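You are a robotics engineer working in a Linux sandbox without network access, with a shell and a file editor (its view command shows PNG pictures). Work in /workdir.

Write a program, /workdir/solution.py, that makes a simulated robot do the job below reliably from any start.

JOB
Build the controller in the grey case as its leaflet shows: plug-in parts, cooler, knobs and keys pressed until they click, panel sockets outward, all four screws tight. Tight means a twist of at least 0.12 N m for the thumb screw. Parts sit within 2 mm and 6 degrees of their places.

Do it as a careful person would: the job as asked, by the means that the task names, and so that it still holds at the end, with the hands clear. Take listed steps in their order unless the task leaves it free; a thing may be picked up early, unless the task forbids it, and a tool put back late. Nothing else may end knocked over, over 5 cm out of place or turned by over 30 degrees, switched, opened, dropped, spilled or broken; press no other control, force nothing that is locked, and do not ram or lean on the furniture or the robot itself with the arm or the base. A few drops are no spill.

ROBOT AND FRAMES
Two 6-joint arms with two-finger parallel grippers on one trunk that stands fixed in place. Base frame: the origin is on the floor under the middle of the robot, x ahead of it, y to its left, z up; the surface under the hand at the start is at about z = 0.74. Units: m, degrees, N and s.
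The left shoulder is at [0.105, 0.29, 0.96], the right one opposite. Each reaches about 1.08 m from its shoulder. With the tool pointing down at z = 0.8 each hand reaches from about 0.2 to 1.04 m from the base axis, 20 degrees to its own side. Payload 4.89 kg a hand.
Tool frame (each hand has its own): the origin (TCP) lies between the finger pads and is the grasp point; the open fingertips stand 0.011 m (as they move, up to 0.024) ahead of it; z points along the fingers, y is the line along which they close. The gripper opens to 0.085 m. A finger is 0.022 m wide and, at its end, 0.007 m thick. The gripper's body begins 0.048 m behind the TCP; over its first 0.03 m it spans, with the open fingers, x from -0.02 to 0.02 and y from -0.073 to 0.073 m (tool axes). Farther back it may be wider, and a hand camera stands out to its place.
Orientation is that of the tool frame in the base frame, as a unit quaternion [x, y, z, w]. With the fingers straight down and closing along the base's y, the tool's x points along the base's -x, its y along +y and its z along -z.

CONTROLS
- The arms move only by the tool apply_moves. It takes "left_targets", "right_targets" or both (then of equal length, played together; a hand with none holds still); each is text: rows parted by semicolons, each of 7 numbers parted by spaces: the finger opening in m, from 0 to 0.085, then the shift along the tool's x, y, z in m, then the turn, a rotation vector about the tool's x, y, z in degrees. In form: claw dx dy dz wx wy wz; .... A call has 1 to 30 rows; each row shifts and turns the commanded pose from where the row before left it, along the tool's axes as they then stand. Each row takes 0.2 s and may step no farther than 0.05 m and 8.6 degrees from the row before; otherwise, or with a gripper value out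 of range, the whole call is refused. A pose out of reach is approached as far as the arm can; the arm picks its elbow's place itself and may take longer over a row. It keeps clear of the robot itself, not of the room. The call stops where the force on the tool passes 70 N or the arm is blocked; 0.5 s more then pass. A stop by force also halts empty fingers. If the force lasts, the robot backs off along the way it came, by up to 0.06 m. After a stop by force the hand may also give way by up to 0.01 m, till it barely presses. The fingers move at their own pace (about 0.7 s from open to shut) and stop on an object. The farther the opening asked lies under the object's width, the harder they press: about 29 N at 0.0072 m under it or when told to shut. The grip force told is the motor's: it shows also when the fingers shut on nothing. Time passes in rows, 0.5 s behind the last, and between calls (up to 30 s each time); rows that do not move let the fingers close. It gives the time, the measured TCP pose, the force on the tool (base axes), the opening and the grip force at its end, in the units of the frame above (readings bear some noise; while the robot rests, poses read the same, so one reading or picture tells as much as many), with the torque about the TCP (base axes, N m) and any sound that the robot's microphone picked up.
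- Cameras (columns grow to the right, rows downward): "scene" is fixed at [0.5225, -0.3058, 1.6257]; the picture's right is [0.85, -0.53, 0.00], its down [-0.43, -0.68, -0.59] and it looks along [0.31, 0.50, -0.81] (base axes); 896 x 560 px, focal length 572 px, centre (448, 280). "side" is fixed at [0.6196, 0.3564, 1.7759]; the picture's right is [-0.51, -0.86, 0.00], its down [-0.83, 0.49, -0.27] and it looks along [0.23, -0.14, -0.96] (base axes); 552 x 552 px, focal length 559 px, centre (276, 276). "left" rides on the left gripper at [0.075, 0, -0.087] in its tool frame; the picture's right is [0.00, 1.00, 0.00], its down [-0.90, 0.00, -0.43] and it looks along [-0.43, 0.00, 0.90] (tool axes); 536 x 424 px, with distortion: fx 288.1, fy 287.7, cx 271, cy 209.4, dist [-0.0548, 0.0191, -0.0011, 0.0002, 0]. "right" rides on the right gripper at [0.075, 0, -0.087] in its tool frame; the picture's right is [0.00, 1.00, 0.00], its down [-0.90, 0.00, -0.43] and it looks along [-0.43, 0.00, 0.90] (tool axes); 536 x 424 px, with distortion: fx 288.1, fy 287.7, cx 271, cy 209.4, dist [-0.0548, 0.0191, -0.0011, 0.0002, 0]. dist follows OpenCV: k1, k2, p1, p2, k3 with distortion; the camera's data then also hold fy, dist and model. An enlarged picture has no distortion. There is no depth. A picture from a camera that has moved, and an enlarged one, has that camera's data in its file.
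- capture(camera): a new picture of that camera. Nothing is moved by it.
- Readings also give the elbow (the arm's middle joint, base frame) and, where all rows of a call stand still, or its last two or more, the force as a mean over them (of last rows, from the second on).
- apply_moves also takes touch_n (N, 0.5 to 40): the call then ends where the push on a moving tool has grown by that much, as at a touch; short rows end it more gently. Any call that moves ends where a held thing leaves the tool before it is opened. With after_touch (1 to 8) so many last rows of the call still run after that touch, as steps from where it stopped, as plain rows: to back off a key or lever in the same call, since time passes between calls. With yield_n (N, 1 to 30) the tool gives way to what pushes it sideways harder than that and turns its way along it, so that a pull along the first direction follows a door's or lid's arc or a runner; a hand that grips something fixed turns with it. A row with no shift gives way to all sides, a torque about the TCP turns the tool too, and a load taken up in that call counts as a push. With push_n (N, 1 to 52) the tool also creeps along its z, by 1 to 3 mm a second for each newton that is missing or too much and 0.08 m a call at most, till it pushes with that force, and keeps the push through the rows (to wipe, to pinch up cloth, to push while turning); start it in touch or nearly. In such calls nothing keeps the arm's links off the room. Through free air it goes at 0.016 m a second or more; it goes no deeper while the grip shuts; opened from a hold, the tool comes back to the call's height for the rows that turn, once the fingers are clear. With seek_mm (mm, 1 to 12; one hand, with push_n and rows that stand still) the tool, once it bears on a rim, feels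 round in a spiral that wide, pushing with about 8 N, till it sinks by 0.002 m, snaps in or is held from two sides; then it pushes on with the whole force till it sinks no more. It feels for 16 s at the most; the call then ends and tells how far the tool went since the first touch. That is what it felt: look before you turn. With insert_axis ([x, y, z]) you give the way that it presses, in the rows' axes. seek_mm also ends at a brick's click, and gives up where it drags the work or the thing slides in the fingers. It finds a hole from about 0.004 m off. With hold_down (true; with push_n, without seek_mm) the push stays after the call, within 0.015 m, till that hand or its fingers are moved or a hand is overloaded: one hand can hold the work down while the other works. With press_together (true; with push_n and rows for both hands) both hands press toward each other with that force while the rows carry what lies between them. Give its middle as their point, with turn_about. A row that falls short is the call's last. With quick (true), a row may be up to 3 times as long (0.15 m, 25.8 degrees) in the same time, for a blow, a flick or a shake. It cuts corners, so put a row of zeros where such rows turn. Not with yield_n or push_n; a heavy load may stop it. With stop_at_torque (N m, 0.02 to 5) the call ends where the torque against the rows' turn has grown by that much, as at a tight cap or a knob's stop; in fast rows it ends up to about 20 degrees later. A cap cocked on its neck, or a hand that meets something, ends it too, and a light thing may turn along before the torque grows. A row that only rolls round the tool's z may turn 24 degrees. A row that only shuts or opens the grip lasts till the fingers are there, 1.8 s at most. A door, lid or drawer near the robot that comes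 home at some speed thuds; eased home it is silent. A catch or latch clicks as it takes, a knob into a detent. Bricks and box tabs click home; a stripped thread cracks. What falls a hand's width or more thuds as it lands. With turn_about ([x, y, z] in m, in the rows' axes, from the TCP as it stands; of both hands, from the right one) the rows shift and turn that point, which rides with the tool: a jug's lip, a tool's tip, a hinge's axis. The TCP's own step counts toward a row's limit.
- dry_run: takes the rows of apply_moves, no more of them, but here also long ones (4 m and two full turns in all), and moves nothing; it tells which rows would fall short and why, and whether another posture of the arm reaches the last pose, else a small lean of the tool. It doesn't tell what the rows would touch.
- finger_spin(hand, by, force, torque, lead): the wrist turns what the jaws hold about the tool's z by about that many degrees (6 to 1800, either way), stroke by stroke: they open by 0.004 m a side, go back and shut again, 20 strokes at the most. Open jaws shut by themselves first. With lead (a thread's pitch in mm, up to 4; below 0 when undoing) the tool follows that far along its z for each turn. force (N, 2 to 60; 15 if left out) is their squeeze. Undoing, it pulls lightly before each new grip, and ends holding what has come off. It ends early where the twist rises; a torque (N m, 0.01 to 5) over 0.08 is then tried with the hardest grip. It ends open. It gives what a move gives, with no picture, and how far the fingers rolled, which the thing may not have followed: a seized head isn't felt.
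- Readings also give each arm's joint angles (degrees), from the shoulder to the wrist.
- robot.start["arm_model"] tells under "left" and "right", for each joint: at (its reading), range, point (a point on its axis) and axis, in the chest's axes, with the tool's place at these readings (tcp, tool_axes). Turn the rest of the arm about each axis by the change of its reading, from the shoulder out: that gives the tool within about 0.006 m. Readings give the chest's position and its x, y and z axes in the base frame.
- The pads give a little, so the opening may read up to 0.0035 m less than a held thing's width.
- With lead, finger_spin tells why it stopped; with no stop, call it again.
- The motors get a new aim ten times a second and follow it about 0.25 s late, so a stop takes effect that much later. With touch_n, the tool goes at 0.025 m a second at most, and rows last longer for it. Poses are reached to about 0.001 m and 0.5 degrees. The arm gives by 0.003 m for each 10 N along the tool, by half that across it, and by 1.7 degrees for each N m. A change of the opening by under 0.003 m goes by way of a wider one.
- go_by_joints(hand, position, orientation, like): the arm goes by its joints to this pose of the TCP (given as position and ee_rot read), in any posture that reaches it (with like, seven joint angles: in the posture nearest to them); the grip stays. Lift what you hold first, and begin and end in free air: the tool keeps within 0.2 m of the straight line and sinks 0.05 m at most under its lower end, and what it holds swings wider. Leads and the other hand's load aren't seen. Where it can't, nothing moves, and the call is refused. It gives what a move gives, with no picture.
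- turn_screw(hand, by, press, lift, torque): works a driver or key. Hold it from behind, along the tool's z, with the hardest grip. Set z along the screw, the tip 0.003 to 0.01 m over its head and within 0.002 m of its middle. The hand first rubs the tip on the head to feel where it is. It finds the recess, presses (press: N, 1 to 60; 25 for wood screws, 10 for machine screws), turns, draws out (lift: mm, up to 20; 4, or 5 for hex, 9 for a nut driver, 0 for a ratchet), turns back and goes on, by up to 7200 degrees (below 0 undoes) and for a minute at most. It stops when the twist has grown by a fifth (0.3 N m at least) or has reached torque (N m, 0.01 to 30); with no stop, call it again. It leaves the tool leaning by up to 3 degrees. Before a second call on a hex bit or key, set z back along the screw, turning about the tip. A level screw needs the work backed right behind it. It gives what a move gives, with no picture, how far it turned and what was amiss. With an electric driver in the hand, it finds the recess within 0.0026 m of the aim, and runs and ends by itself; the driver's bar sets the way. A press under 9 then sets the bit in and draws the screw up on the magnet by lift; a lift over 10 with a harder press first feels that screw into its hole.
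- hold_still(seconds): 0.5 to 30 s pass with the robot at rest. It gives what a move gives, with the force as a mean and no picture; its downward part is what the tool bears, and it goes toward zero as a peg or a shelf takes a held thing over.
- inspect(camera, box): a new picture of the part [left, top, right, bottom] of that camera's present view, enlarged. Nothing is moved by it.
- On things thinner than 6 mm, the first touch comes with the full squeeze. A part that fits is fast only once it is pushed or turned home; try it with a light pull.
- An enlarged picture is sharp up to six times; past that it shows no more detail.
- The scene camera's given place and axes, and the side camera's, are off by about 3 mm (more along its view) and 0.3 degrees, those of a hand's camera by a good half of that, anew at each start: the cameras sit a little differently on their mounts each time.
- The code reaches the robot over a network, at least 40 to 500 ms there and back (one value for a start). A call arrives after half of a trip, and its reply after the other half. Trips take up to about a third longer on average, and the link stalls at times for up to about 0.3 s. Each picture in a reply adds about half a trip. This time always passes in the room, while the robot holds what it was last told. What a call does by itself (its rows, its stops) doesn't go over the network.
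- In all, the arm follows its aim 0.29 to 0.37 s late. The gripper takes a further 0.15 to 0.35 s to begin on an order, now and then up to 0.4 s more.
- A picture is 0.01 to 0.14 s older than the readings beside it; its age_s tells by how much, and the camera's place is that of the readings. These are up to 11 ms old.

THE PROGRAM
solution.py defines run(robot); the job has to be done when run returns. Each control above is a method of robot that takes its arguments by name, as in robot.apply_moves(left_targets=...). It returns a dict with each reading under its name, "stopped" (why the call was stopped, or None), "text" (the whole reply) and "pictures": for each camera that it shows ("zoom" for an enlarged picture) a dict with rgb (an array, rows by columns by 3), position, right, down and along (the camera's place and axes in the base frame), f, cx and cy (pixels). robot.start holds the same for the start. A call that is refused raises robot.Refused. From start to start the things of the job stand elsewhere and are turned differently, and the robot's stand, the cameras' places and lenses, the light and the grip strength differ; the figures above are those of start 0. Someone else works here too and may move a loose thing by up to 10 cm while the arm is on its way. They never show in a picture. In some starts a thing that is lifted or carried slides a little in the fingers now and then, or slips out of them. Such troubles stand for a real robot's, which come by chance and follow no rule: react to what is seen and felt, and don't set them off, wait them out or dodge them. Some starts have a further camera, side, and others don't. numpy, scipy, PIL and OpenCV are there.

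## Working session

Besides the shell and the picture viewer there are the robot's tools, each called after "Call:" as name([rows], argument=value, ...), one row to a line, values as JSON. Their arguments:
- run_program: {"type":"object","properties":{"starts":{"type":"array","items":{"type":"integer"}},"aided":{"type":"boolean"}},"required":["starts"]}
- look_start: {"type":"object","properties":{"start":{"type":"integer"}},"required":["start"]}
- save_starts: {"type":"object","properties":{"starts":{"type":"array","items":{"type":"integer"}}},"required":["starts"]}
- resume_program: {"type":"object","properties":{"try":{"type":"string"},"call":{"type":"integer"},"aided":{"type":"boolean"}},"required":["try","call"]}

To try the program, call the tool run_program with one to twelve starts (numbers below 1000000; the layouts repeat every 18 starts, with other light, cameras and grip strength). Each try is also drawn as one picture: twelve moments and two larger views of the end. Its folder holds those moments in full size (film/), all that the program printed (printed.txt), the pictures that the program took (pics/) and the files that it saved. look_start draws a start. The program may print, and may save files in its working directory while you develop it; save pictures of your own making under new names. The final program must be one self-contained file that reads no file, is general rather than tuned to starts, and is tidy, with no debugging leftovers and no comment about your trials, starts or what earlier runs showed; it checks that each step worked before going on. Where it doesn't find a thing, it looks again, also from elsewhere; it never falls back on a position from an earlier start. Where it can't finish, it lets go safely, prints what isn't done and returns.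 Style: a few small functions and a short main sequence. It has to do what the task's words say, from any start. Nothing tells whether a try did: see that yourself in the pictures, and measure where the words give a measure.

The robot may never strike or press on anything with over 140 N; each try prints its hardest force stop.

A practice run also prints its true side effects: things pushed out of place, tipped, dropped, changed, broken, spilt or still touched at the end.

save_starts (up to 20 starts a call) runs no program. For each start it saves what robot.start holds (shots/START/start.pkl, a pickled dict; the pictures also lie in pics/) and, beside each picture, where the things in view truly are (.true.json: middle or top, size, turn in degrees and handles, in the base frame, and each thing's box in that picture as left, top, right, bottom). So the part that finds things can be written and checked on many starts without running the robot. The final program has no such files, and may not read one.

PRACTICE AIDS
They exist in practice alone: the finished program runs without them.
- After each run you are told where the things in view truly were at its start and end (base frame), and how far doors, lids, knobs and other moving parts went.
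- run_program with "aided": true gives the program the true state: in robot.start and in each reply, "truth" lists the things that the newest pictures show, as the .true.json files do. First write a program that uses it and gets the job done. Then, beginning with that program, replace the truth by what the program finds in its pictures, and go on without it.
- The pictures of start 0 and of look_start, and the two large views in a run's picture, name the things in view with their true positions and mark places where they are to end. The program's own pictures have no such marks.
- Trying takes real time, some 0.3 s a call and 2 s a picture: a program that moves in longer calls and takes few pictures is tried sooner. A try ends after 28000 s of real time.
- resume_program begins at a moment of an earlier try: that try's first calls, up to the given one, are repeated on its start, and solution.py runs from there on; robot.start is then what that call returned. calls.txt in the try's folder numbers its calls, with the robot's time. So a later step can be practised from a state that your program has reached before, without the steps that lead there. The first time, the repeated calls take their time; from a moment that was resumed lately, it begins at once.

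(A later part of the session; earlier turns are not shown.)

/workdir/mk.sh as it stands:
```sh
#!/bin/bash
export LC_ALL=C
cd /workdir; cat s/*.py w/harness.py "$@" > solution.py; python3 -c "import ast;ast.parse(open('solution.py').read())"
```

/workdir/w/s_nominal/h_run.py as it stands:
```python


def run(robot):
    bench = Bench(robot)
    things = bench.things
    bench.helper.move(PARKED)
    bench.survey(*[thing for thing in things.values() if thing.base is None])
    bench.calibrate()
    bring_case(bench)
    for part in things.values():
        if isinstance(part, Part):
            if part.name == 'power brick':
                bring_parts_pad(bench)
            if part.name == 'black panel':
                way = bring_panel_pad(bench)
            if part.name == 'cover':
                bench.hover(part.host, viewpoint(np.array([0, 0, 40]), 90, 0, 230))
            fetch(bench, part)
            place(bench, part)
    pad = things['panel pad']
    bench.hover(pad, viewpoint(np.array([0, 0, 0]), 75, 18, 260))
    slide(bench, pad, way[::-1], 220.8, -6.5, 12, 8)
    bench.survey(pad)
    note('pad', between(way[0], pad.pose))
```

```bash
cd /workdir && cat s/f_bench.py s/fa_plan.py
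```

```text
class Bench:
    """The two hands and what is known about the things in front of them."""

    def __init__(self, robot):
        self.robot, self.things = robot, make_things()
        self.hand, self.helper = Hand(robot, 'left'), Hand(robot, 'right')
        self.parts = [thing for thing in self.things.values() if isinstance(thing, Part)]
        self.error, self.table = np.zeros(7), TABLE
        self.overviews, self.trail, self.misses = [], [], []

    def whole(self, thing):
        """The thing's shape with all that is on it."""
        return thing.shape + join(self.whole(t).at(t.offset) for t in self.things.values() if t.base is thing)

    def around(self, thing):
        """All else that may hide the thing."""
        return join(Shape(boxes=t.shape.boxes).at(t.pose) for t in self.things.values()
                    if t is not thing and t.root.offset is not None)

    def relief(self, part, fixed=False):
        """The relief of all but the part; if fixed, also without the parts that stand loose."""
        return Relief(join(t.shape.at(t.pose) for t in self.things.values() if t is not part and not
                           (fixed and t in self.parts and t.base is not t.host)), self.table)

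    def picture(self, points=None):
        """A picture of the hand's camera, enlarged to those of the points that are in view."""
        low, high = np.zeros(2), np.array([536, 424])
        if points is not None:
            seen = carried(inv(self.hand.at @ MOUNT), points)
            pixels = seen[:, :2] / np.maximum(seen[:, 2:], 1) * 288 + (271, 209)
            pixels = np.clip(pixels, 0, (536, 330))
            half = high / 2 * np.clip(max((np.ptp(pixels, axis=0) + 30) / high), 0.45, 1)
            middle = np.clip((pixels.min(0) + pixels.max(0)) / 2, half, high - half)
            low, high = middle - half, middle + half
        reply = self.robot.inspect(camera='left', box=[int(v) for v in (*low, *high)])
        return Picture(reply['pictures']['zoom'], self.hand.gap)

    def travel(self, goal, opening=None):
        """Goes up, across above all things, and to the goal, without rolling the wrist past its end."""
        hand, safe = self.hand, self.table + 135
        way = [raised(pose, max(0, safe - pose[2, 3])) for pose in (hand.aim, goal)]
        yaws = [arm.roll + arm.heading for arm in map(posture, way)]
        if np.ptp(yaws) > 150:
            way.insert(1, tool(*(way[0] + way[1])[:3, 3] / 2, np.mean(yaws)))
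        elif norm(goal[:2, 3] - hand.aim[:2, 3]) < 15 and norm(between(hand.aim, goal)[3:]) < 10:
            way = []
        hand.opening = hand.opening if opening is None else opening
        poses = [within_reach(pose) for pose in path([hand.aim, *way, goal], 40)]
        if not play({hand: poses + poses[-1:]}):
            raise Trouble('the arm was stopped on its way')
        if norm(between(hand.aim, hand.at)[:3]) > 6:
            hand.aim = hand.at
            hand.move(poses[-1], rest=1)

    def survey(self, *things):
        """Finds these things afresh in pictures from high above; looks from elsewhere if one is missed."""
        for x, z, lean in (700, 390, 3), (640, 400, 12), (740, 330, -2):
            pictures = []
            for y in sorted((450, 180, -60), key=lambda y: y * np.sign(180 - self.hand.at[1, 3])):
                self.travel(tool(x, y, self.table + z, 0, lean))
                pictures.append(self.picture())
            things = self.find(things, pictures)
            if not things:
                return
        raise Trouble(f'the {things[0].name} is not to be seen')

    def find(self, things, pictures):
        """Finds things that stand alone, where they were or else by their colour; gives those that are missed."""
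        masks, missed = colours(plan(pictures, self.error, self.table + 13)), []
        for thing in things:
            places = likely_places(masks[thing.colour], thing.size, self.table + thing.level)
            for guess in itertools.chain([] if thing.offset is None else [thing.offset], places):
                found = fit(pictures, self.whole(thing), guess, self.error, self.around(thing), reach=12)
                if found.share > (0.8 if guess is thing.offset else 0.6):
                    thing.offset = found.pose
                    break
            else:
                missed.append(thing)
        return missed

    def calibrate(self):
        """Learns how the camera sits on the hand, and the table's height, from four views of the board."""
        board, pictures = self.things['board'], []
        for yaw, lean, distance in (-90, 15, 230), (0, -10, 200), (90, 15, 230), (150, -5, 260):
            self.travel(viewpoint(carried(board.pose, (0, 0, 5)), yaw, lean, distance))
            pictures.append(self.picture(board.shape.at(board.pose).edges[:, :3]))
        doubt = [10, 10, 3, 0, 0, 5, 2, 2, 2, 0.3, 0.3, 0.3, 0.6]
        pose, error, share, _ = fit(pictures, board.shape, board.pose, self.error, doubt=doubt, spans=(14, 10, 7, 5, 3, 3, 3))
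        if share < 0.8:
            raise Trouble('the board does not look as it should')
        rise = pose[2, 3] - board.pose[2, 3]
        for thing in self.things.values():
            if thing.size:
                thing.offset = raised(thing.offset, rise)
        board.offset, self.error, self.table = pose, error, self.table + rise
        for part in self.parts:
            if part.size:
                part.home[0].offset = part.pose @ inv(part.home[1])

    def sees(self, thing):
        """The thing's pose by a close picture, or None if it is not near the expected one."""
        picture = self.picture(thing.shape.at(thing.pose).edges[:, :3])
        found = fit([picture], thing.shape, thing.pose, self.error, self.around(thing), reach=14)
        return found.pose if found.share > 0.52 else None

    def look(self, thing):
        """Corrects the thing's pose, or the case's if it is built in; tells whether the thing is there."""
        pose = self.sees(thing)
        if pose is not None:
            moved = thing.root if thing.base is getattr(thing, 'host', None) else thing
            moved.offset = moved.offset @ inv(moved.pose) @ pose @ inv(thing.pose) @ moved.pose
        return pose is not None

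    def hover(self, thing, spot, opening=None):
        """Goes to the spot, given in the thing's frame, and makes sure that the thing is still there."""
        for _ in range(3):
            self.travel(thing.pose @ spot, opening)
            if self.look(thing):
                return
            self.survey(thing.root)
        raise Trouble(f'the {thing.name} is not where it was seen')

    def overview(self):
        """Two pictures of the whole bench, always from the same places."""
        pictures = {}
        for y in sorted((425, 125), key=lambda y: abs(y - self.hand.at[1, 3])):
            self.travel(tool(790, y, self.table + 390, -90), 85)
            self.hand.move(rest=1)
            pictures[y] = self.picture()
        return pictures

    def close_ups(self, point, radius):
        """Pictures of what lies within the radius around the point, from five sides."""
        pictures, arm = [], posture(tool(*point)).heading
        for yaw, lean in (-85, -20), (-95, 12), (5, 15), (105, 12), (160, -3):
            self.travel(viewpoint(point, arm + yaw, lean, 200 + 0.7 * radius), 85)
            pictures.append(self.picture(point + radius * np.r_[np.eye(3), -np.eye(3)]))
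        return pictures

    def likely_spots(self, part, now):
        """Where the part was let go, where the bench has changed since it was at home, then all around its home."""
        yield carried(part.pose, part.shape.bounds()[0])[:2]
        home, radius = part.home_pose[:2, 3], part.shape.bounds()[1]
        levels, distance = self.relief(part, fixed=True).under(PLAN).clip(self.table).ravel() + 8, norm(PLAN - home, axis=2)
        for before in self.overviews[::-1]:
            heat = np.maximum(*[change(before[y], now[y], self.error, levels) for y in now])
            if heat[distance < radius].mean() > 0.5 or before is self.overviews[0]:
                break
        yield from itertools.islice(hot_spots(heat * np.exp(-distance / 600), radius), 7)
        ring = np.reshape(np.meshgrid(*[np.arange(-2, 3) * (40 + 0.5 * radius)] * 2), (2, -1)).T
        yield from (home + step for step in sorted(ring, key=norm) if norm(step) < 115)

    def locate(self, part):
        """Looks over the bench, then closely at one spot after the other till it has the part's pose."""
        part.base, part.offset, now = None, part.pose, self.overview()
        self.find([thing for thing in self.things.values() if thing.size and thing not in self.parts], list(now.values()))
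        radius, relief, fits = part.shape.bounds()[1], self.relief(part, fixed=True), []
        for i, spot in enumerate(self.likely_spots(part, now)):
            level = np.clip(relief.under(spot), self.table, self.table + 52)
            pictures = self.close_ups(np.r_[spot, level + 10], 28 + 1.1 * radius)
            fits += filter(None, [sight(pictures, self, part, spot)])
            best = max(fits, key=lambda found: found.share, default=None)
            if best and best.share > max(0.62 - 0.025 * i, 0.48):
                part.offset = best.pose
                return
        raise DeadEnd(f'the {part.name} is nowhere to be seen')


def viewpoint(point, yaw, lean, distance):
    """The tool's pose whose camera looks at the point from this distance."""
    pose = tool(0, 0, 0, yaw, lean)
    return frame(*(point - carried(pose @ MOUNT, (0, 0, distance)))) @ pose


# ---------------------------------------------------------------- planning for a part that lies astray

Pinch = namedtuple('Pinch', 'grasp width opening worth rest', defaults=[0, None])
WAYS_UP = [frame(), frame(roll=90), frame(roll=-90), frame(pitch=90), frame(pitch=-90), frame(roll=180)]


def pinches(part):
    """All ways to take the part from above between two parallel faces, with how well they hold."""
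    skin, middle = part.shape.skin(1.2), part.shape.bounds()[0]
    axes = [*(ALL_ROUND[:6] if part.alike is ALL_ROUND else ALL_ROUND[:6:3]), frame(roll=90)]
    for turn in (axis @ frame(pitch=angle) for axis in axes for angle in range(0, 360, 5)):
        down = -(part.pose @ turn)[2, 2]
        if down < 0.47 or abs((part.pose @ turn)[2, 1]) > 0.65:
            continue
        points, centre = carried(inv(turn), skin), carried(inv(turn), middle)
        for x in centre[0] + np.linspace(-1, 1, 11) * min(np.ptp(points[:, 0]) / 2, 80):
            beside, y, z = (points[abs(points[:, 0] - x) < 16] - (x, 0, 0)).T
            under = abs(beside) < 12.5
            for depth in z[under].min() + np.r_[3:18, 18:26:2]:
                spanned, pads = y[under & (z < depth + 1)], (abs(beside) < 10.5) & (z < depth - 0.3)
                low, high = spanned.min(), spanned.max()
                sides = pads & (y < low + 0.4), pads & (y > high - 0.4)
                contact, touched = min(map(np.count_nonzero, sides)), sides[0] | sides[1]
                on_slope = 1 < np.ptp(y[z < depth + 6]) - (high - low) < 12
                if contact >= 10 and high - low < 60 and not on_slope:
                    lever = norm([x + beside[touched].mean() - centre[0], z[touched].mean() - centre[2]])
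                    grasp = turn @ frame(x, (low + high) / 2, depth - tip(high - low))
                    for side, (room, bonus) in itertools.product(HALF_TURNS, ((9, 10), (4, 0))):
                        worth = 4 * np.sqrt(min(contact, 100)) - 0.5 * lever + 15 * down + bonus
                        yield Pinch(grasp @ side, high - low, high - low + room, worth)


def free_pinches(relief, where, options):
    """Those of the pinches for which there is room with the part in this pose, the best first."""
    free, key = [], lambda pinch: (round(pinch.width), round(pinch.opening))
    for size, lot in itertools.groupby(sorted(options, key=key), key):
        lot = list(lot)
        poses = where @ np.array([pinch.grasp for pinch in lot])
        for back in 0, 10, 25:
            room = relief.clears(poses @ frame(z=-back), *size)
            lot, poses = list(itertools.compress(lot, room)), poses[room]
        free += [pinch for pinch, pose in zip(lot, poses) if relief.reaches(pose)]
    return sorted(free, key=lambda pinch: -pinch.worth)


def usual_pinch(part):
    return Pinch(part.grasp, part.width, part.width + 7, rest=part.home_pose)


def free_spots(relief):
    """The five widest patches of bare mat within easy reach."""
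    bare = (abs(relief.under(PLAN) - relief.table) < 1) & (abs(PLAN - (750, 230)) < (170, 350)).all(2)
    room = cv2.distanceTransform(np.uint8(bare), cv2.DIST_L2, 3) - norm(PLAN - SHOULDER[:2], axis=2) / 60
    for _ in range(5):
        spot = PLAN[np.unravel_index(room.argmax(), room.shape)]
        room[norm(PLAN - spot, axis=2) < 50] = -np.inf
        yield spot


def resting_places(relief, part, seats):
    """Poses to put the part down in: the upright ones, those on its side, and those upside down."""
    skin, middle = part.shape.skin(20), part.shape.bounds()[0]
    ranks, spots = ([], [], []), list(free_spots(relief))
    for way in WAYS_UP:
        rank = 1 - round(max((way @ turn)[2, 2] for turn in part.alike))
        lying = frame(*-carried(way, middle)[:2], relief.table - carried(way, skin)[:, 2].min()) @ way
        rests = [frame(*spot) @ turn @ lying for spot in spots for turn in ALL_ROUND]
        if rank or part.stands:
            ranks[rank].extend(rest for rest in rests if norm(between(rest, part.pose)) > 50)
    pockets = [raised(seat, 3.5) for seat in seats] + [part.home_pose]
    ranks[0].extend(pocket @ turn for pocket in pockets for turn in part.alike)
    return [np.reshape(rests, (-1, 4, 4)) for rests in ranks]


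def with_rest(relief, rests, options, lean):
    """The first of the pinches with the first rest at which the fingers lie level and the arm has room, or None."""
    for pinch in options:
        upward = (rests @ pinch.grasp)[:, 2]
        level = rests[(abs(upward[:, 1]) < 0.2) & (-upward[:, 2] > np.cos(np.radians(lean)))]
        for rest in level[relief.clears(level @ pinch.grasp, pinch.width, pinch.width + 8)]:
            if relief.reaches(rest @ pinch.grasp) and abs(posture(rest @ pinch.grasp).roll) < 140:
                return pinch._replace(rest=rest)
    return None


def leaves_an_end(part, pinch):
    """Whether the right hand can take the part out of this pinch."""
    if part.shape is CARD:
        return abs(pinch.grasp[2, 1]) > 0.9 and abs(pinch.grasp[0, 2]) < 0.3
    return part.end and abs(pinch.grasp[0, 2]) < 0.65 and abs(pinch.grasp[0, 1]) < 0.5


def best_pinch(bench, part):
    """The usual pinch if there is room for it, else one that brings the part upright or at least into the open."""
    relief, usual = bench.relief(part), usual_pinch(part)
    if part.alike is ALL_ROUND and abs(part.pose[2, 2]) < 0.95:
        part.offset = part.offset @ frame(yaw=np.degrees(np.arctan2(part.pose[2, 1], part.pose[2, 0])))

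    def untried(options):
        return [pinch for pinch in free_pinches(relief, part.pose, options) if
                all(norm(between(miss, part.pose @ pinch.grasp) * [1, 1, 1, 0.3, 0.3, 0.3]) > 3 for miss in bench.misses)]

    for pinch in untried([usual._replace(grasp=turn @ part.grasp, opening=part.width + room,
                                         worth=100 * room - abs(posture(part.pose @ turn @ part.grasp).roll))
                          for turn in part.alike for room in (7, 4) if (part.pose @ turn)[2, 2] > 0.75]):
        part.offset = part.offset @ pinch.grasp @ inv(part.grasp)
        return pinch._replace(grasp=part.grasp)
    options = [] if part.size else untried(pinches(part))
    handed = next((pinch for pinch in options if leaves_an_end(part, pinch)), None)
    if handed or 'panel' in part.name:
        return handed
    seats = [twin.host.pose @ twin.seat for twin in bench.parts if twin.shape is part.shape and twin.base is not twin.host]
    upright, aside, overturned = resting_places(relief, part, seats)
    cramped = relief.under(carried(part.pose, part.shape.bounds()[0]), 40) > bench.table + 1
    plans = [(upright, 55, 62), (upright, 48, 91), (aside, 48 if cramped else 99, 62),
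             (upright, 0, 91), (aside, 0, 91), (overturned, 0, 91)]
    return next(filter(None, (with_rest(relief, rests, [pinch for pinch in options if pinch.worth > worth], lean)
                              for rests, worth, lean in plans)), None)


def best_drag(relief, part):
    """A pose of the shut fingers on the part and a shift that draws it into the open, or None."""
    skin, (middle, radius) = carried(part.pose, part.shape.skin(3)), part.shape.bounds()
    sample = [] if part.size else sorted(pinches(part), key=lambda pinch: -pinch.worth)[:2000:7]
    shifts = []
    for way in (frame(yaw=heading(part.pose) + yaw)[:3, 0] for yaw in range(0, 360, 30)):
        for distance in range(5, 125, 5):
            moved = skin + distance * way
            if (relief.under(moved, -1) > moved[:, 2] + 2).mean() > (relief.under(skin, -1) > skin[:, 2] + 2).mean() + 0.002:
                break
            x, y, _ = moved.mean(0)
            if distance % 20 == 0 and 620 < x < 940 and -120 < y < 560:
                pinchable = bool(free_pinches(relief, frame(*(distance - 8) * way) @ part.pose, sample))
                bare = np.mean(relief.under(moved, 14) < relief.table + 1)
                shifts.append((100 * pinchable + 60 * bare - 0.1 * distance - 0.1 * abs(x - 760), distance * way))
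    for _, shift in sorted(shifts, key=lambda pair: -pair[0]):
        for along, lean, yaw in itertools.product((0, 0.4, -0.4, 0.7, -0.7), (0, 30), range(-150, 151, 30)):
            point = carried(part.pose, middle + (along * radius, 0, 0))
            top = skin[norm(skin[:, :2] - point[:2], axis=1) < 8, 2].max(initial=0)
            poses = np.array([tool(*point[:2] + k * shift[:2], top, yaw, lean) @ frame(z=-tip(0) - lean / 6)
                              for k in np.linspace(0, 1, 9)])
            if relief.clears(poses, 0, 0).all() and all(map(relief.reaches, poses[::8])):
                return poses[0], shift
    return None
```

```bash
cd /workdir && cat s/g_act.py s/h_run.py
```

```text
# ---------------------------------------------------------------- sliding things into reach

PARKED = tool(400, -500, 1050)


def slide(bench, thing, way, span, height, lean, force):
    """Holds the thing between the shut fingers of both hands, span apart, and slides it along the way."""
    hands = {bench.hand: -1, bench.helper: 1}

    def hold(side, slack, rise=0):
        fingertip = frame(side * (span / 2 + slack), 0, height + rise, 90, roll=10 * side)
        return fingertip @ tool(0, 0, 0, 0, lean) @ frame(z=-tip(0))

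    def go(slack, rise=0, step=40):
        if not play({hand: path([hand.aim, thing.pose @ hold(side, slack, rise)], step) for hand, side in hands.items()}):
            raise Trouble(f'a hand was stopped beside the {thing.name}')

    for hand in hands:
        hand.opening = 0
    go(7, 100)
    go(7, step=15)
    for squeeze in 2, 4, 5.5, 7:
        go(-squeeze)
        if sum((thing.pose[:3, 0] * side) @ hand.force for hand, side in hands.items()) > 2 * force:
            break
    poses = path([thing.pose, *way], 8)
    play({hand: [pose @ hold(side, -squeeze) for pose in poses] for hand, side in hands.items()})
    thing.offset = way[-1]
    go(7)
    go(7, 120)
    bench.helper.move(PARKED)


def outline(thing, pose, margin=0):
    return carried(pose, rim(0, 0, 0, *np.add(thing.size, 2 * margin)).edges[:, :3])


def bring_case(bench):
    case, board, cover = (bench.things[name] for name in ('case', 'board', 'cover'))
    y = (outline(board, board.home_pose)[:, 1].min() + outline(cover, cover.home_pose)[:, 1].max()) / 2
    bench.hover(case, viewpoint(np.array([0, 0, 20]), 90, 8, 260))
    goal = frame(680, y, bench.table, -90)
    if norm(between(case.pose, goal)) > 12:
        slide(bench, case, [goal], 221.2, 36, 25, 11)


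def lane(bench):
    """The poses by which the panel pad passes the cover to the room behind the case."""
    pad, cover = bench.things['panel pad'], bench.things['cover']
    (_, y, z), yaw = pad.pose[:3, 3], heading(pad.pose)

    def clear(pose):
        return not (abs(carried(inv(cover.pose), outline(pad, pose, 10))[:, :2]) < np.divide(cover.size, 2)).all(1).any()

    way = [pad.pose]
    for k in np.linspace(0, 1, 7)[1:]:
        poses = [frame(x, y + k * (160 - y), z, yaw + min(1, 2 * k) * (-90 - yaw)) for x in range(875, 1000, 5)]
        way.append(next(filter(clear, poses), poses[-1]))
    return way


def bring_panel_pad(bench):
    pad = bench.things['panel pad']
    bench.hover(pad, viewpoint(np.zeros(3), 75, 18, 260))
    way = lane(bench)
    bench.trail = bench.trail or way
    slide(bench, pad, way, 220.8, -6.5, 12, 8)


def return_panel_pad(bench):
    pad = bench.things['panel pad']
    bench.hover(pad, viewpoint(np.zeros(3), 75, 18, 260))
    slide(bench, pad, bench.trail[::-1], 220.8, -6.5, 12, 8)


def bring_parts_pad(bench):
    """Draws the pad nearer by the power brick, which sits in its middle, if its far row is hard to reach."""
    hand, pad, brick = bench.hand, bench.things['parts pad'], bench.things['power brick']
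    far = max(norm(t.pose[:2, 3] - SHOULDER[:2]) for t in bench.parts if t.base is pad)
    if far > 890:
        approach(bench, brick)
        close_on(bench, brick)
        shift = frame(-min(far - 885, 40))
        hand.move(shift @ hand.aim, step=5, rest=1)
        pad.offset = shift @ pad.offset
        hand.grip(brick.width + 9)
        hand.move(raised(hand.aim, 40))


# ---------------------------------------------------------------- taking and putting down

AS_TAKEN, AS_SLID, LOOSELY = (1, 1, 0, 0, 0, 0), (0.3, 0.3, 3, 0, 0.7, 0), (3, 1, 3, 1, 3, 1)
AROUND = [(0, 0), (1, 0), (-1, 0), (0, 1), (0, -1), (1, 1), (-1, -1), (1, -1), (-1, 1), (2, 0), (-2, 0), (0, 2), (0, -2)]


def approach(bench, part):
    """Goes over the part where it waits, and makes sure that it is there."""
    above = raised(part.pose @ part.grasp, 55)
    if part.base:
        bench.hover(part.base, inv(part.base.pose) @ above, part.width + 7)
    else:
        bench.travel(above, part.width + 7)
    if not bench.look(part):
        raise Trouble(f'the {part.name} is not where it was')
    part.pinch = usual_pinch(part)


def close_on(bench, part):
    """Goes around the part and takes it; a part that lies is taken as low as the ground allows."""
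    hand, grasp, lower = bench.hand, part.pose @ part.pinch.grasp, 1.5 * (part.pose[2, 2] < 0.5)
    bench.misses.append(grasp)
    hand.move(grasp @ frame(z=-25))
    hand.settle(raised(grasp @ frame(z=-24), -lower), 0.7)
    if hand.feel(raised(grasp, -lower), 3 if part.astray else 25) > 2 + 2 * lower:
        raise Trouble(f'the fingers met something by the {part.name}')
    hand.take(part.pinch.width)
    bench.misses.clear()


def fetch(bench, part):
    """Takes the part by the pinch chosen for it and lifts it."""
    hand = bench.hand
    if part.astray:
        bench.travel(raised(part.pose @ part.pinch.grasp @ frame(z=-25), 30), part.pinch.opening)
    close_on(bench, part)
    miss = between(part.pose @ part.pinch.grasp, hand.at) * [1, 0, 1, 0, 1, 0]
    note('grasp', between(part.pose @ part.pinch.grasp, hand.at), hand.gap)
    part.base, part.offset = hand, inv(part.pinch.grasp @ twist(miss))
    if bench.helper.held:
        withdraw(bench.helper)
    in_hand(bench, part, AS_TAKEN)
    hand.move(raised(hand.aim, 15), step=5)


def in_hand(bench, part, doubt):
    """Corrects by a picture how the part lies in the fingers."""
    shape = part.shape.at(part.offset)
    picture = bench.picture(shape.at(bench.hand.at).edges[:, :3])
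    found = fit([picture], shape, picture.tool, bench.error, doubt=LOOSELY if part.size else doubt, spans=(10, 7, 5, 3, 3))
    if found.share > 0.4:
        part.offset = inv(picture.tool) @ found.pose @ part.offset


def let_go(hand, part):
    part.base, part.offset, part.astray = None, part.pose, True
    hand.grip(min(part.pinch.width + 8, 85))


def feel_in(hand, poses, above, below, **options):
    """Feels down from above each of these poses in turn; tells whether it got in at one."""
    for pose in poses:
        hand.settle(raised(pose, above), 0.35)
        short = hand.feel(raised(pose, -below), **options)
        note('down', round(short, 1), (hand.at - poses[0])[:3, 3])
        if short < 2.8:
            return True
    return False


def put_down(bench, part):
    """Lowers the part to its resting place, feeling for the pocket if it has one."""
    hand, rest = bench.hand, part.pinch.rest
    bench.travel(raised(rest @ inv(part.offset), 55))
    in_hand(bench, part, (1.5, 0.3, 1.5, 0.5, 3, 0.5))
    goal, lead = rest @ inv(part.offset), min(part.lead, 15) + 2
    hand.move(raised(goal, lead + 2), step=15)
    shifts = 0.9 * carried(frame(yaw=heading(rest)), [(*step, 0) for step in AROUND + AROUND[:1]])
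    feel_in(hand, [frame(*shift) @ goal for shift in shifts], lead, 1)
    let_go(hand, part)
    hand.move(raised(hand.aim, 45), step=15)


def drag(bench, part):
    """Draws a part that the fingers cannot get around into the open, with the fingertips on top of it."""
    hand, way = bench.hand, best_drag(bench.relief(part), part)
    if way is None:
        raise DeadEnd(f'the {part.name} lies where the fingers cannot get it')
    touch, shift = way
    note('drag', touch[:3, 3], shift)
    bench.travel(raised(touch, 25), 0)
    hand.feel(raised(touch, -6), 3)
    hand.move(frame(*shift) @ hand.aim, step=5, push_n=5)
    hand.aim = hand.at
    part.offset = frame(*shift) @ part.offset


# ---------------------------------------------------------------- turning a flat part upright between the hands

MEETING = tool(680, 0, 960, 45, 90)


def roll_to(helper, roll, back=0):
    now = between(MEETING, helper.aim)[5]
    helper.move(*[MEETING @ frame(z=-back, yaw=yaw) for yaw in np.linspace(now, roll, 4)], rest=1)


def withdraw(helper):
    helper.grip(30)
    helper.move(helper.aim @ frame(z=-90))
    roll_to(helper, 0, 150)
    helper.move(PARKED)


def hand_over(bench, part):
    """The right hand takes the part by one end and rolls it upright."""
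    hand, helper, grasp = bench.hand, bench.helper, inv(part.offset)
    end = -np.sign(grasp[0, 3] + carried(grasp, (40, 0, -90))[0])
    hold = tool(end * part.end[0], 0, part.end[1], 90 + 90 * end, 90) @ frame(z=-tip(0))
    roll = min(range(-165, 166, 5), key=lambda roll: (MEETING @ frame(yaw=roll) @ inv(hold) @ grasp)[2, 2])
    bench.travel(MEETING @ frame(yaw=roll) @ inv(hold) @ grasp)
    helper.move(MEETING @ frame(z=-150), opening=18)
    roll_to(helper, roll, 40)
    if helper.feel(part.pose @ hold, 5) > 3:
        raise Trouble(f'the right hand met something by the {part.name}')
    helper.take(2.4)
    part.base, part.offset = helper, inv(hold)
    hand.grip(part.pinch.width + 16)
    hand.move(hand.aim @ frame(z=-130))
    roll_to(helper, 0)


def sight_in_helper(bench, part):
    """Looks how the part lies in the right hand, and rolls it over if it is upside down."""
    for _ in range(3):
        pictures = bench.close_ups(carried(part.pose, part.shape.bounds()[0]), 120)
        found = best_fit(pictures, part, [part.pose], bench.error, Shape(), lambda found: found.share > 0.5)
        if found:
            part.offset = min((inv(bench.helper.at) @ found.pose @ turn for turn in part.alike), key=lambda pose: pose[2, 0])
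            if found.pose[2, 2] > 0:
                part.pinch = usual_pinch(part)
                return
            roll_to(bench.helper, 168 if abs(between(MEETING, bench.helper.aim)[5]) < 90 else 0)
    raise Trouble(f'the {part.name} is not to be seen in the right hand')


# ---------------------------------------------------------------- building in

def enter_grooves(hand, part, goal):
    """A panel pivots in the fingers if one end misses its groove, so it is felt in, shifting one end or the other."""
    poses = [goal @ frame(0, (a + b) / 2, 0, (a - b) * 0.3) for a, b in AROUND * 2]
    if not feel_in(hand, [raised(pose, part.lead) for pose in poses], 4, 8, step=1, force=1.8):
        raise Trouble(f'the {part.name} does not find its grooves')


def insert(bench, part):
    """Brings the held part into its guides and pushes it down them."""
    hand, host, clicks = bench.hand, part.host, bench.hand.clicks
    above = raised(part.seat @ inv(part.offset), 62)
    if part.name == 'cover':
        bench.travel(host.pose @ above)
    else:
        bench.hover(host, above)
    in_hand(bench, part, AS_SLID)
    goal = host.pose @ part.seat @ inv(part.offset)
    aside = frame(*host.pose[:3, 0] * (-3 if part.name == 'fan' else 0))
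    hand.move(aside @ raised(goal, 62), aside @ raised(goal, part.lead + 4), step=15)
    if 'panel' in part.name:
        enter_grooves(hand, part, goal)
    else:
        hand.settle(raised(goal, part.lead + 3))
    note('over', between(goal, hand.at))
    slack = 7 if 'screw' in part.name else 5
    short = hand.push(10, goal)
    note('light', between(goal, hand.at), hand.clicks - clicks)
    if short > slack and 'panel' not in part.name:
        short = hand.push(12, goal, seek_mm=3)
        note('seek', between(goal, hand.at), hand.clicks - clicks)
    if hand.clicks == clicks and not -5 < short < slack + 1:
        raise Trouble(f'the {part.name} does not go into its place')
    for force in 15, 20:
        if part.latches and hand.clicks == clicks:
            hand.push(force, goal)
            note('hard', force, between(goal, hand.at), hand.clicks - clicks)


def tighten(bench, part):
    hand = bench.hand
    hand.held = 0
    for _ in range(7):
        hand.read(bench.robot.finger_spin(hand='left', by=1800, torque=0.18, lead=0.7))
        hand.aim = hand.at
        if hand.stopped:
            return
    raise DeadEnd(f'the {part.name} does not get tight')


def press(bench, part):
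    """Presses on the part with the shut fingers; tells whether it then stands at the height of its seat."""
    hand = bench.hand
    top = part.host.pose @ part.seat @ tool(*part.grasp[:2, 3], part.top + tip(0), heading(part.grasp) + 180)
    hand.move(raised(top, 12), rest=1)
    hand.grip(0)
    short = hand.push(35 if part.latches else 8, top)
    note('top', between(top, hand.at))
    return abs(short) < 1.8


def in_grooves(bench, part):
    """Tells from above whether both ends of the panel are in their grooves."""
    bench.hover(part.host, viewpoint(part.seat[:3, 3] * (1, 0.6, 1), 90, 0, 260))
    part.offset = part.host.pose @ part.seat
    pose = bench.sees(part)
    note('grooves', None if pose is None else between(part.offset, pose))
    return pose is not None and abs(carried(inv(part.offset) @ pose, [(-90, 0, 0), (90, 0, 0)])[:, 1]).max() < 2.5


def place(bench, part):
    hand, clicks = bench.hand, bench.hand.clicks
    insert(bench, part)
    if 'screw' in part.name:
        tighten(bench, part)
    let_go(hand, part)
    seated = (part.latches and hand.clicks > clicks) or press(bench, part)
    hand.move(raised(hand.aim, 50), rest=1)
    if not seated or 'panel' in part.name and not in_grooves(bench, part):
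        raise (DeadEnd if 'screw' in part.name else Trouble)(f'the {part.name} does not sit right')
    part.base, part.offset = part.host, part.seat


def pick_up(bench, part):
    """Gets the part into the left hand, wherever it is; a part that lies wedged is only drawn out."""
    over_host = viewpoint(part.seat[:3, 3] / 2, 90, 0, 240)
    if part.base is bench.helper:
        sight_in_helper(bench, part)
    elif part.astray:
        bench.locate(part)
        bench.travel(part.host.pose @ over_host)
        bench.look(part.host)
        part.pinch = best_pinch(bench, part)
        note('plan', part.pose[:3, 3], round(part.pose[2, 2], 2), part.pinch and (round(part.pinch.width), round(part.pinch.worth), (part.pose @ part.pinch.grasp)[2, 2].round(2), None if part.pinch.rest is None else (part.pinch.rest[:3, 3].round(), part.pinch.rest[2, 2].round(), (part.pinch.rest @ part.pinch.grasp)[2, 2].round(2))))
        if part.pinch is None:
            return drag(bench, part)
    else:
        if part.name == 'cover':
            bench.hover(part.host, over_host)
        approach(bench, part)
    fetch(bench, part)


def back_off(bench):
    """Frees both hands after a step that did not work."""
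    hand, helper = bench.hand, bench.helper
    for arm in hand, helper:
        arm.aim = arm.at
    if helper.at[2, 2] > -0.5 and not helper.held:
        withdraw(helper)
    elif not helper.held:
        helper.move(raised(helper.aim, max(0, bench.table + 160 - helper.aim[2, 3])), PARKED)
    hand.move(raised(hand.aim, max(20, bench.table + 135 - hand.aim[2, 3])), step=20)


def build_in(bench, part):
    hand, failures = bench.hand, 0
    bench.overviews.append(bench.overview())
    for _ in range(14):
        try:
            if part.base in (hand, bench.helper) and not part.base.held:
                part.base, part.offset, part.astray = None, part.pose, True
            if part.base is not hand:
                pick_up(bench, part)
            if part.base is not hand:
                continue
            if part.pinch.grasp is part.grasp and failures < 2:
                failures += 1
                return place(bench, part)
            failures = 0
            (hand_over if part.pinch.rest is None else put_down)(bench, part)
        except Trouble as trouble:
            note('TROUBLE', trouble)
            part.astray = True
            insist(back_off, bench)
    raise DeadEnd(f'the {part.name} could not be built in')


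def insist(step, bench):
    """Does the step, and again if it did not work."""
    for last in False, False, True:
        try:
            return step(bench)
        except Trouble as trouble:
            note('TROUBLE', step.__name__, trouble)
            if last:
                raise DeadEnd(trouble) from trouble
            if step is not back_off:
                back_off(bench)


def get_to_know(bench):
    bench.helper.move(PARKED)
    bench.survey(*[thing for thing in bench.things.values() if thing.size])
    bench.calibrate()


def clear_away(bench):
    """Puts down what a hand still holds, and the panel pad back."""
    for part in bench.parts:
        if part.base is bench.helper and bench.helper.held:
            pick_up(bench, part)
        if part.base is bench.hand and bench.hand.held:
            if part.pinch.rest is None:
                part.pinch = part.pinch._replace(rest=frame(*next(free_spots(bench.relief(part))), bench.table + 8, 0, 0, 90))
            put_down(bench, part)
    if bench.trail:
        return_panel_pad(bench)


def run(robot):
    bench = Bench(robot)
    before = {'board': [get_to_know, bring_case], 'power brick': [bring_parts_pad], 'black panel': [bring_case, bring_panel_pad]}
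    try:
        for part in bench.parts:
            for step in before.get(part.name, []):
                insist(step, bench)
            build_in(bench, part)
    except DeadEnd as reason:
        print(f'Stopped: {reason}. Not built in:', ', '.join(p.name for p in bench.parts if p.base is not p.host))
    try:
        insist(clear_away, bench)
    except DeadEnd as reason:
        print(f'Not cleared away: {reason}.')
```

```bash
cd /workdir && cat w/harness.py w/ev w/lg w/t12.py w/sm.py w/wd.py w/ed.py
```

```text
# ---- development harness
import time as _time, pickle as _pickle, sys as _sys
np.set_printoptions(precision=2, suppress=True, linewidth=220)
class _Log:
    n = 0; t = 0; lines = []; robot = None; pic = 0; bench = None; truth = None
def note(*a):
    _Log.lines.append(f'[{_Log.n} {_Log.t:.0f}s] ' + ' '.join(str(x) for x in a))
    with open('log.txt', 'a') as f: f.write(_Log.lines[-1] + '\n')
class _Proxy:
    def __init__(s, r): s._r = r; s.start = r.start; s.Refused = r.Refused
    def __getattr__(s, name):
        def call(**kw):
            r = getattr(s._r, name)(**kw); _Log.n += 1; _Log.t = r.get('time', _Log.t); _Log.truth = r.get('truth') or _Log.truth
            if 'left_position' in r:
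                extra = [l[:500] for l in r['text'].split('\n') if l and not l.startswith(('left_', 'right_', 'time', 'chest', 'left joints', 'right joints'))]
                opts = {k: v for k, v in kw.items() if 'targets' not in k}
                rows = kw.get('left_targets', kw.get('right_targets', '')).count(';') + 1
                note('   .', name[:6], rows, opts or '', np.array(r['left_position']) * 1e3, 'f', np.array(r['left_ft_force']), f"g {r['left_finger_gap']*1e3:.1f}/{r['left_grasp_force']:.0f}", *(['R', np.array(r['right_position']) * 1e3, np.array(r['right_ft_force'])] if 'right_targets' in kw else []), *extra)
            return r
        return call
_play = play
def play(paths, **o):
    ok = _play(paths, **o); h = _Log.bench.hand
    if h in paths and ok and 'push_n' not in o: note('      e', between(paths[h][-1], h.at), len(paths[h]))
    return ok
_fit = fit
def fit(pictures, shape, pose, error, around=Shape(), *a, **kw):
    out = _fit(pictures, shape, pose, error, around, *a, **kw)
    who = _sys._getframe(1).f_code.co_name
    if who not in ('<listcomp>', 'best'): note('  fit', who, between(pose, out[0]), f'{out[2]:.2f}', out[1] if who == 'calibrate' else '')
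    if who == '<listcomp>' or who == 'best': return out
    p = pictures[-1]; im = np.clip(p.image[..., ::-1], 0, 255).astype(np.uint8).copy(); S = shape.at(out[0]); S = Shape(S.facing(p.pose[:3, 3]), S.boxes); k = p.shows(S.edges[:, :3], out[1], around + S)
    if k.any():
        o, h = peaks(profiles(p, shape, out[0], out[1], around, 3)[0])
        for u, oo, hh in zip(p.project(S.edges[k, :3], out[1]), o, h): cv2.circle(im, (int(u[0] * 8), int(u[1] * 8)), 9, (0, 255, 0) if abs(oo) < 1 and hh > 3 else (0, 0, 255), -1, cv2.LINE_AA, 3)
    cv2.imwrite(f'fit{_Log.n:04d}_{who}.jpg', im)
    return out
_best_fit = best_fit
def best_fit(pictures, part, guesses, error, around, accept):
    t0 = _time.time(); out = _best_fit(pictures, part, guesses, error, around, accept); ims = []
    for p in pictures:
        im = np.clip(p.image[..., ::-1], 0, 255).astype(np.uint8).copy()
        if out:
            S = part.shape.at(out.pose); E = S.facing(p.pose[:3, 3]); E = E[p.shows(E[:, :3], error, around + S)]
            for u in p.project(E[:, :3], error): cv2.circle(im, (int(u[0] * 8), int(u[1] * 8)), 10, (0, 255, 0), -1, cv2.LINE_AA, 3)
        ims.append(im)
    cv2.imwrite(f'loc{_Log.n:04d}.jpg', np.hstack(ims))
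    c = out and carried(out.pose, part.shape.bounds()[0]); T = _Log.truth and (_Log.truth['things'] if isinstance(_Log.truth, dict) else _Log.truth)
    tr = out and T and min(T, key=lambda t: norm(np.array(t['centre']) * 1e3 - c))
    note('SIGHT', part.name, out and (round(float(out.share), 2), out.count, c, round(np.degrees(np.arccos(out.pose[2, 2])))), tr and (tr['name'], round(norm(np.array(tr['centre']) * 1e3 - c), 1), tr.get('tilt')))
    return out
def _state(b):
    return dict(things={n: (getattr(t.base, 'name', getattr(t.base, 'side', None)), t.offset, getattr(t, 'astray', 0), getattr(t, 'pinch', None) and (tuple(t.pinch), t.pinch.grasp is t.grasp)) for n, t in b.things.items()}, error=b.error, table=b.table, misses=b.misses,
                hands=[(h.opening, h.held) for h in (b.hand, b.helper)], trail=b.trail)
def _restore(b, path):
    s = _pickle.load(open(path, 'rb')); b.error, b.table, b.trail = s['error'], s['table'], s['trail']
    for h, v in zip((b.hand, b.helper), s['hands']): h.opening, h.held = v
    for n, (base, off, astray, pinch) in s['things'].items():
        t = b.things[n]; t.base, t.offset, t.astray = dict(b.things, left=b.hand, right=b.helper).get(base), off, astray
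        if pinch: t.pinch = Pinch(*pinch[0])._replace(**({'grasp': t.grasp} if pinch[1] else {}))
def _traced(f):
    def g(bench, *a, **k):
        note('==', f.__name__, *[x.name for x in a if hasattr(x, 'name')])
        with open(f'state{_Log.n:04d}.pkl', 'wb') as o: _pickle.dump(_state(bench), o)
        return f(bench, *a, **k)
    return g
for _n in ('pick_up', 'place', 'slide', 'bring_panel_pad', 'build_in', 'put_down', 'hand_over', 'drag'):
    if _n in globals(): globals()[_n] = _traced(globals()[_n])
_Bench = Bench
class Bench(_Bench):
    def __init__(s, robot): _Bench.__init__(s, robot); _Log.bench = s
_run = run
def run(robot):
    t0 = _time.time()
    try: globals().get('test', _run)(_Proxy(robot))
    except Exception:
        import traceback; note('CRASH', traceback.format_exc()); print(traceback.format_exc()[-600:])
    note('real', round(_time.time() - t0))
#!/bin/bash
# events only
cd /workdir; W=${W:-170} w/lg "$@" | grep -E 'DROP|TROUBLE|SIGHT|plan |DEADEND|CRASH|PLAN|== (put_down|hand_over|drag|slide)|\] down|\] drag|real|seek ' | sed -E "s/np.float64//g; s/array//g"
#!/bin/bash
# lg run [from] [to]: compact log
cd /workdir; awk -v a=${2:-0} -v b=${3:-99999} '{n=substr($1,2)+0; if (n>=a && n<=b) print}' runs/$1*/log.txt | sed -E 's/the force on the tool changed by as much as was asked; the commanded pose now lies on the row.s line, as far along as the tool got/TOUCH/; s/ +/ /g; s/\[ /[/g; s/apply_ //' | cut -c1-${W:-260}
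# practice: lets parts go in mid-carry so that the recovery is exercised
PLANS={0:['battery','red card','cooler','blue panel','screw 2','red key'],1:['power brick','blue card','fan','black panel','screw 3','left knob'],2:['board','relay','blue panel','cover','screw 1','right knob','green key']}
_insert=insert
def insert(bench,part):
    hand=bench.hand
    if part.name in _Log.todo:
        _Log.todo.remove(part.name)
        a=raised(hand.aim,bench.table+135-hand.aim[2,3]); b=part.host.pose@part.seat@inv(part.offset); b=raised(b,bench.table+135-b[2,3])
        P=path([hand.aim,a,b],40); k=int(_Log.rng.integers(1,min(6,max(3,len(P)-3))))
        play({hand:P[:k]}); hand.held=0; hand.opening=min(85,part.width+14); play({hand:P[k:k+5]+P[k:k+5][-1:]})
        note('DROP',part.name,k); raise Trouble('practice drop')
    return _insert(bench,part)
_build_in=build_in
def build_in(bench,part):
    try: _build_in(bench,part)
    except DeadEnd as e:
        note('DEADEND',e); print('DEADEND',e)
        if part.base in (bench.hand,bench.helper) or part.name in('board','cover'): raise
        part.base,part.offset=part.host,raised(part.seat,-100); back_off(bench)
def test(robot):
    seed=int(abs(robot.start['left_position'][0]*1e6+robot.start['right_position'][1]*1e7+np.sum(robot.start['pictures']['left']['rgb'][::50,::50],dtype=float))); _Log.rng=np.random.default_rng(seed)
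    _Log.todo=list(PLANS[seed%3]); note('PLAN',_Log.todo); _run(robot)
# offline: load solution + harness, restore a state
import pickle,os,glob,json,sys,time
os.makedirs('/tmp/sm',exist_ok=True); os.chdir('/tmp/sm')
exec(open('/workdir/solution.py').read())
class R:
    start=pickle.load(open('/workdir/shots/0/start.pkl','rb')); Refused=Exception
def load(run,state):
    b=Bench(R()); _restore(b,f'/workdir/runs/{run}/state{state:04d}.pkl'); return b
def zooms(run,gap=85):
    out=[]
    for f in sorted(glob.glob(f'/workdir/runs/{run}/pics/*_zoom.png'),key=lambda f:int(os.path.basename(f).split('_')[0])):
        out.append(f)
    return out
def pic(f,gap=85):
    data=json.load(open(f[:-3]+'json')); data['rgb']=cv2.imread(f)[...,::-1]; return Picture(data,gap)
exec(open('/workdir/w/sm.py').read())
def world(upto,d='/workdir/w/keep/025/39'):
    b=Bench(R()); _restore(b,sorted(glob.glob(d+'/state*.pkl'))[2]); T=b.things
    T['case'].offset=frame(680,190,b.table,-90); T['parts pad'].offset=frame(-30)@T['parts pad'].offset
    for p in b.parts:
        if p.name==upto: break
        p.base,p.offset=p.host,p.seat
        if p.name=='cooler': T['panel pad'].offset=frame(875,160,b.table+13,-90)
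    return b,T[upto]
if __name__=='__main__':
  for name in list(make_things()):
    if not isinstance(make_things()[name],Part): continue
    out=[]
    for where in 'seat','home':
        b,part=world(name); part.offset=raised(part.host.pose@part.seat,3.5*(part.latches or 'screw' in name)) if where=='seat' else part.home_pose; part.base=None
        t=time.time(); p=best_pinch(b,part); out.append((where,p is not None and p.grasp is part.grasp,round(time.time()-t)))
    print(name,out)
def sub(p,a,b,new):
    p='/workdir/'+p; s=open(p).read(); i=s.index(a); j=s.index(b,i) if b else len(s); open(p,'w').write(s[:i]+new+s[j:])
def rep(p,a,new,n=1):
    p='/workdir/'+p; s=open(p).read(); assert a in s,a; assert n==0 or s.count(a)==n,(a,s.count(a)); open(p,'w').write(s.replace(a,new))
```

```bash
cd /workdir && ./mk.sh w/t13.py
```

```text
(no output)
```

Call:
run_program(starts=[37,38,39,40], aided=true)

```text
start 37: the program ran to its end; ended at 1828 s after 813 calls; force stops 0; side effects: none; picture: runs/026_start37/film.png
truly, at the start (base frame, m): controller case middle [0.808, 0.203, 0.764], turned -74.0 degrees; main board middle [0.701, 0.454, 0.78], turned -101.0 degrees; case fan middle [0.973, 0.428, 0.763], turned -70.0 degrees; input panel middle [0.889, -0.043, 0.764], turned -91.0 degrees; output panel middle [0.933, -0.043, 0.764], turned -91.0 degrees; controller cover middle [0.687, -0.07, 0.764], turned -79.0 degrees; plug-in relay middle [0.889, 0.5, 0.761], turned 20.0 degrees; power brick middle [0.906, 0.455, 0.759], turned -70.0 degrees; radio card middle [0.94, 0.518, 0.761], turned -70.0 degrees; input card middle [0.956, 0.473, 0.761], turned 110.0 degrees; backup battery middle [0.922, 0.41, 0.762], turned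 -70.0 degrees; processor cooler middle [0.838, 0.47, 0.764], turned -70.0 degrees; key cap middle [0.856, 0.422, 0.759], turned -70.0 degrees; key cap middle [0.869, 0.386, 0.759], turned -70.0 degrees; thumb screw middle [0.841, 0.045, 0.754], turned -91.0 degrees; thumb screw middle [0.841, 0.011, 0.754], turned -91.0 degrees
truly, at the end (base frame, m): controller case middle [0.684, 0.202, 0.764], turned -90.0 degrees; main board middle [0.683, 0.202, 0.777], turned -90.0 degrees; case fan middle [0.95, 0.427, 0.763], turned -70.0 degrees; input panel middle [0.611, 0.202, 0.767], turned -90.0 degrees; output panel middle [0.756, 0.202, 0.767], turned -90.0 degrees; controller cover middle [0.683, 0.202, 0.798], turned -90.0 degrees; plug-in relay middle [0.866, 0.498, 0.761], turned 20.0 degrees; power brick middle [0.881, 0.454, 0.759], turned -69.0 degrees; radio card middle [0.916, 0.517, 0.761], turned -69.0 degrees; input card middle [0.715, 0.186, 0.768], turned -90.0 degrees; backup battery middle [0.9, 0.408, 0.762], turned -69.0 degrees; processor cooler middle [0.678, 0.15, 0.766], turned 90.0 degrees; key cap middle [0.647, 0.219, 0.8], turned 4.0 degrees; key cap middle [0.848, 0.384, 0.759], turned -69.0 degrees; thumb screw middle [0.842, 0.044, 0.754], turned -92.0 degrees; thumb screw middle [0.841, 0.01, 0.754], turned -92.0 degrees

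start 38: the program ran to its end; ended at 2749 s after 1179 calls; force stops 0; side effects: wj screw0 on the floor; picture: runs/026_start38/film.png
truly, at the start (base frame, m): controller case middle [0.861, 0.184, 0.764], turned -97.0 degrees; main board middle [0.677, 0.459, 0.78], turned -66.0 degrees; case fan middle [0.928, 0.363, 0.763], turned -105.0 degrees; input panel middle [0.916, -0.084, 0.764], turned -88.0 degrees; output panel middle [0.959, -0.082, 0.764], turned -88.0 degrees; controller cover middle [0.723, -0.086, 0.764], turned -85.0 degrees; plug-in relay middle [0.9, 0.469, 0.761], turned -15.0 degrees; power brick middle [0.888, 0.423, 0.759], turned -105.0 degrees; radio card middle [0.952, 0.456, 0.761], turned -105.0 degrees; input card middle [0.94, 0.409, 0.761], turned 75.0 degrees; backup battery middle [0.876, 0.376, 0.762], turned -105.0 degrees; processor cooler middle [0.842, 0.474, 0.764], turned -105.0 degrees; key cap middle [0.828, 0.424, 0.759], turned -105.0 degrees; key cap middle [0.819, 0.387, 0.759], turned -105.0 degrees; thumb screw middle [0.864, 0.001, 0.754], turned -88.0 degrees; thumb screw middle [0.865, -0.033, 0.754], turned -88.0 degrees
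truly, at the end (base frame, m): controller case middle [0.682, 0.19, 0.764], turned -90.0 degrees; main board middle [0.683, 0.19, 0.777], turned -90.0 degrees; case fan middle [0.92, 0.358, 0.763], turned -107.0 degrees; input panel middle [0.61, 0.19, 0.767], turned -90.0 degrees; output panel middle [0.755, 0.19, 0.767], turned -90.0 degrees; controller cover middle [0.683, 0.19, 0.798], turned -90.0 degrees; plug-in relay middle [0.896, 0.465, 0.761], turned -17.0 degrees; power brick middle [0.881, 0.421, 0.759], turned -107.0 degrees; radio card middle [0.947, 0.45, 0.761], turned -107.0 degrees; input card middle [0.714, 0.174, 0.768], turned 90.0 degrees; backup battery middle [0.824, 0.317, 0.747], turned 167.0 degrees; processor cooler middle [0.838, 0.473, 0.764], turned -107.0 degrees; key cap middle [0.826, 0.434, 0.759], turned -106.0 degrees; key cap middle [0.646, 0.173, 0.8], turned 71.0 degrees; thumb screw middle [0.564, 0.219, 0.007], turned -92.0 degrees; thumb screw middle [0.865, -0.031, 0.754], turned -88.0 degrees
DEADEND the screw 1 lies where the fingers cannot get it

start 39: the program ran to its end; ended at 1353 s after 643 calls; force stops 0; side effects: none; picture: runs/026_start39/film.png
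truly, at the start (base frame, m): controller case middle [0.824, 0.205, 0.764], turned -89.0 degrees; main board middle [0.683, 0.474, 0.78], turned -86.0 degrees; case fan middle [0.956, 0.444, 0.763], turned -67.0 degrees; input panel middle [0.93, -0.032, 0.764], turned -99.0 degrees; output panel middle [0.973, -0.039, 0.764], turned -99.0 degrees; controller cover middle [0.722, -0.057, 0.764], turned -78.0 degrees; plug-in relay middle [0.869, 0.511, 0.761], turned 23.0 degrees; power brick middle [0.887, 0.467, 0.759], turned -67.0 degrees; radio card middle [0.918, 0.532, 0.761], turned -67.0 degrees; input card middle [0.937, 0.488, 0.761], turned 113.0 degrees; backup battery middle [0.906, 0.423, 0.762], turned -67.0 degrees; processor cooler middle [0.819, 0.479, 0.764], turned -67.0 degrees; key cap middle [0.84, 0.431, 0.759], turned -67.0 degrees; key cap middle [0.854, 0.396, 0.759], turned -67.0 degrees; thumb screw middle [0.895, 0.061, 0.754], turned -99.0 degrees; thumb screw middle [0.89, 0.028, 0.754], turned -99.0 degrees
truly, at the end (base frame, m): controller case middle [0.684, 0.221, 0.764], turned -90.0 degrees; main board middle [0.684, 0.22, 0.777], turned -90.0 degrees; case fan middle [0.949, 0.444, 0.763], turned -67.0 degrees; input panel middle [0.779, 0.161, 0.744], turned -91.0 degrees; output panel middle [0.756, 0.22, 0.767], turned -90.0 degrees; controller cover middle [0.683, 0.22, 0.798], turned -90.0 degrees; plug-in relay middle [0.861, 0.511, 0.761], turned 23.0 degrees; power brick middle [0.878, 0.468, 0.759], turned -67.0 degrees; radio card middle [0.911, 0.532, 0.761], turned -67.0 degrees; input card middle [0.715, 0.204, 0.769], turned 90.0 degrees; backup battery middle [0.899, 0.422, 0.762], turned -67.0 degrees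; processor cooler middle [0.678, 0.168, 0.766], turned -90.0 degrees; key cap middle [0.648, 0.237, 0.8], turned 154.0 degrees; key cap middle [0.848, 0.397, 0.759], turned -67.0 degrees; thumb screw middle [0.894, 0.059, 0.754], turned -98.0 degrees; thumb screw middle [0.889, 0.025, 0.754], turned -98.0 degrees
DEADEND the blue panel lies where the fingers cannot get it

start 40: the program ran to its end; ended at 1403 s after 711 calls; force stops 0; side effects: none; picture: runs/026_start40/film.png
truly, at the start (base frame, m): controller case middle [0.816, 0.204, 0.764], turned -95.0 degrees; main board middle [0.67, 0.447, 0.78], turned -78.0 degrees; case fan middle [0.964, 0.394, 0.763], turned -103.0 degrees; input panel middle [0.925, -0.04, 0.764], turned -79.0 degrees; output panel middle [0.968, -0.031, 0.764], turned -79.0 degrees; controller cover middle [0.704, -0.088, 0.764], turned -75.0 degrees; plug-in relay middle [0.933, 0.5, 0.761], turned -13.0 degrees; power brick middle [0.923, 0.453, 0.759], turned -103.0 degrees; radio card middle [0.986, 0.488, 0.761], turned -103.0 degrees; input card middle [0.975, 0.441, 0.761], turned 77.0 degrees; backup battery middle [0.912, 0.406, 0.762], turned -103.0 degrees; processor cooler middle [0.875, 0.503, 0.764], turned -103.0 degrees; key cap middle [0.863, 0.452, 0.759], turned -103.0 degrees; key cap middle [0.854, 0.415, 0.759], turned -103.0 degrees; thumb screw middle [0.86, 0.036, 0.754], turned -79.0 degrees; thumb screw middle [0.867, 0.003, 0.754], turned -79.0 degrees
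truly, at the end (base frame, m): controller case middle [0.682, 0.192, 0.764], turned -89.0 degrees; main board middle [0.681, 0.193, 0.777], turned -89.0 degrees; case fan middle [0.926, 0.395, 0.763], turned -104.0 degrees; input panel middle [0.609, 0.191, 0.767], turned -89.0 degrees; output panel middle [0.754, 0.194, 0.767], turned -89.0 degrees; controller cover middle [0.681, 0.193, 0.798], turned -89.0 degrees; plug-in relay middle [0.898, 0.5, 0.761], turned -15.0 degrees; power brick middle [0.884, 0.454, 0.759], turned -104.0 degrees; radio card middle [0.95, 0.487, 0.761], turned -105.0 degrees; input card middle [0.713, 0.177, 0.768], turned -89.0 degrees; backup battery middle [0.873, 0.407, 0.762], turned -105.0 degrees; processor cooler middle [0.678, 0.14, 0.766], turned -90.0 degrees; key cap middle [0.645, 0.209, 0.8], turned 105.0 degrees; key cap middle [0.818, 0.419, 0.759], turned -104.0 degrees; thumb screw middle [0.862, 0.04, 0.754], turned -80.0 degrees; thumb screw middle [0.867, 0.006, 0.754], turned -80.0 degrees
```

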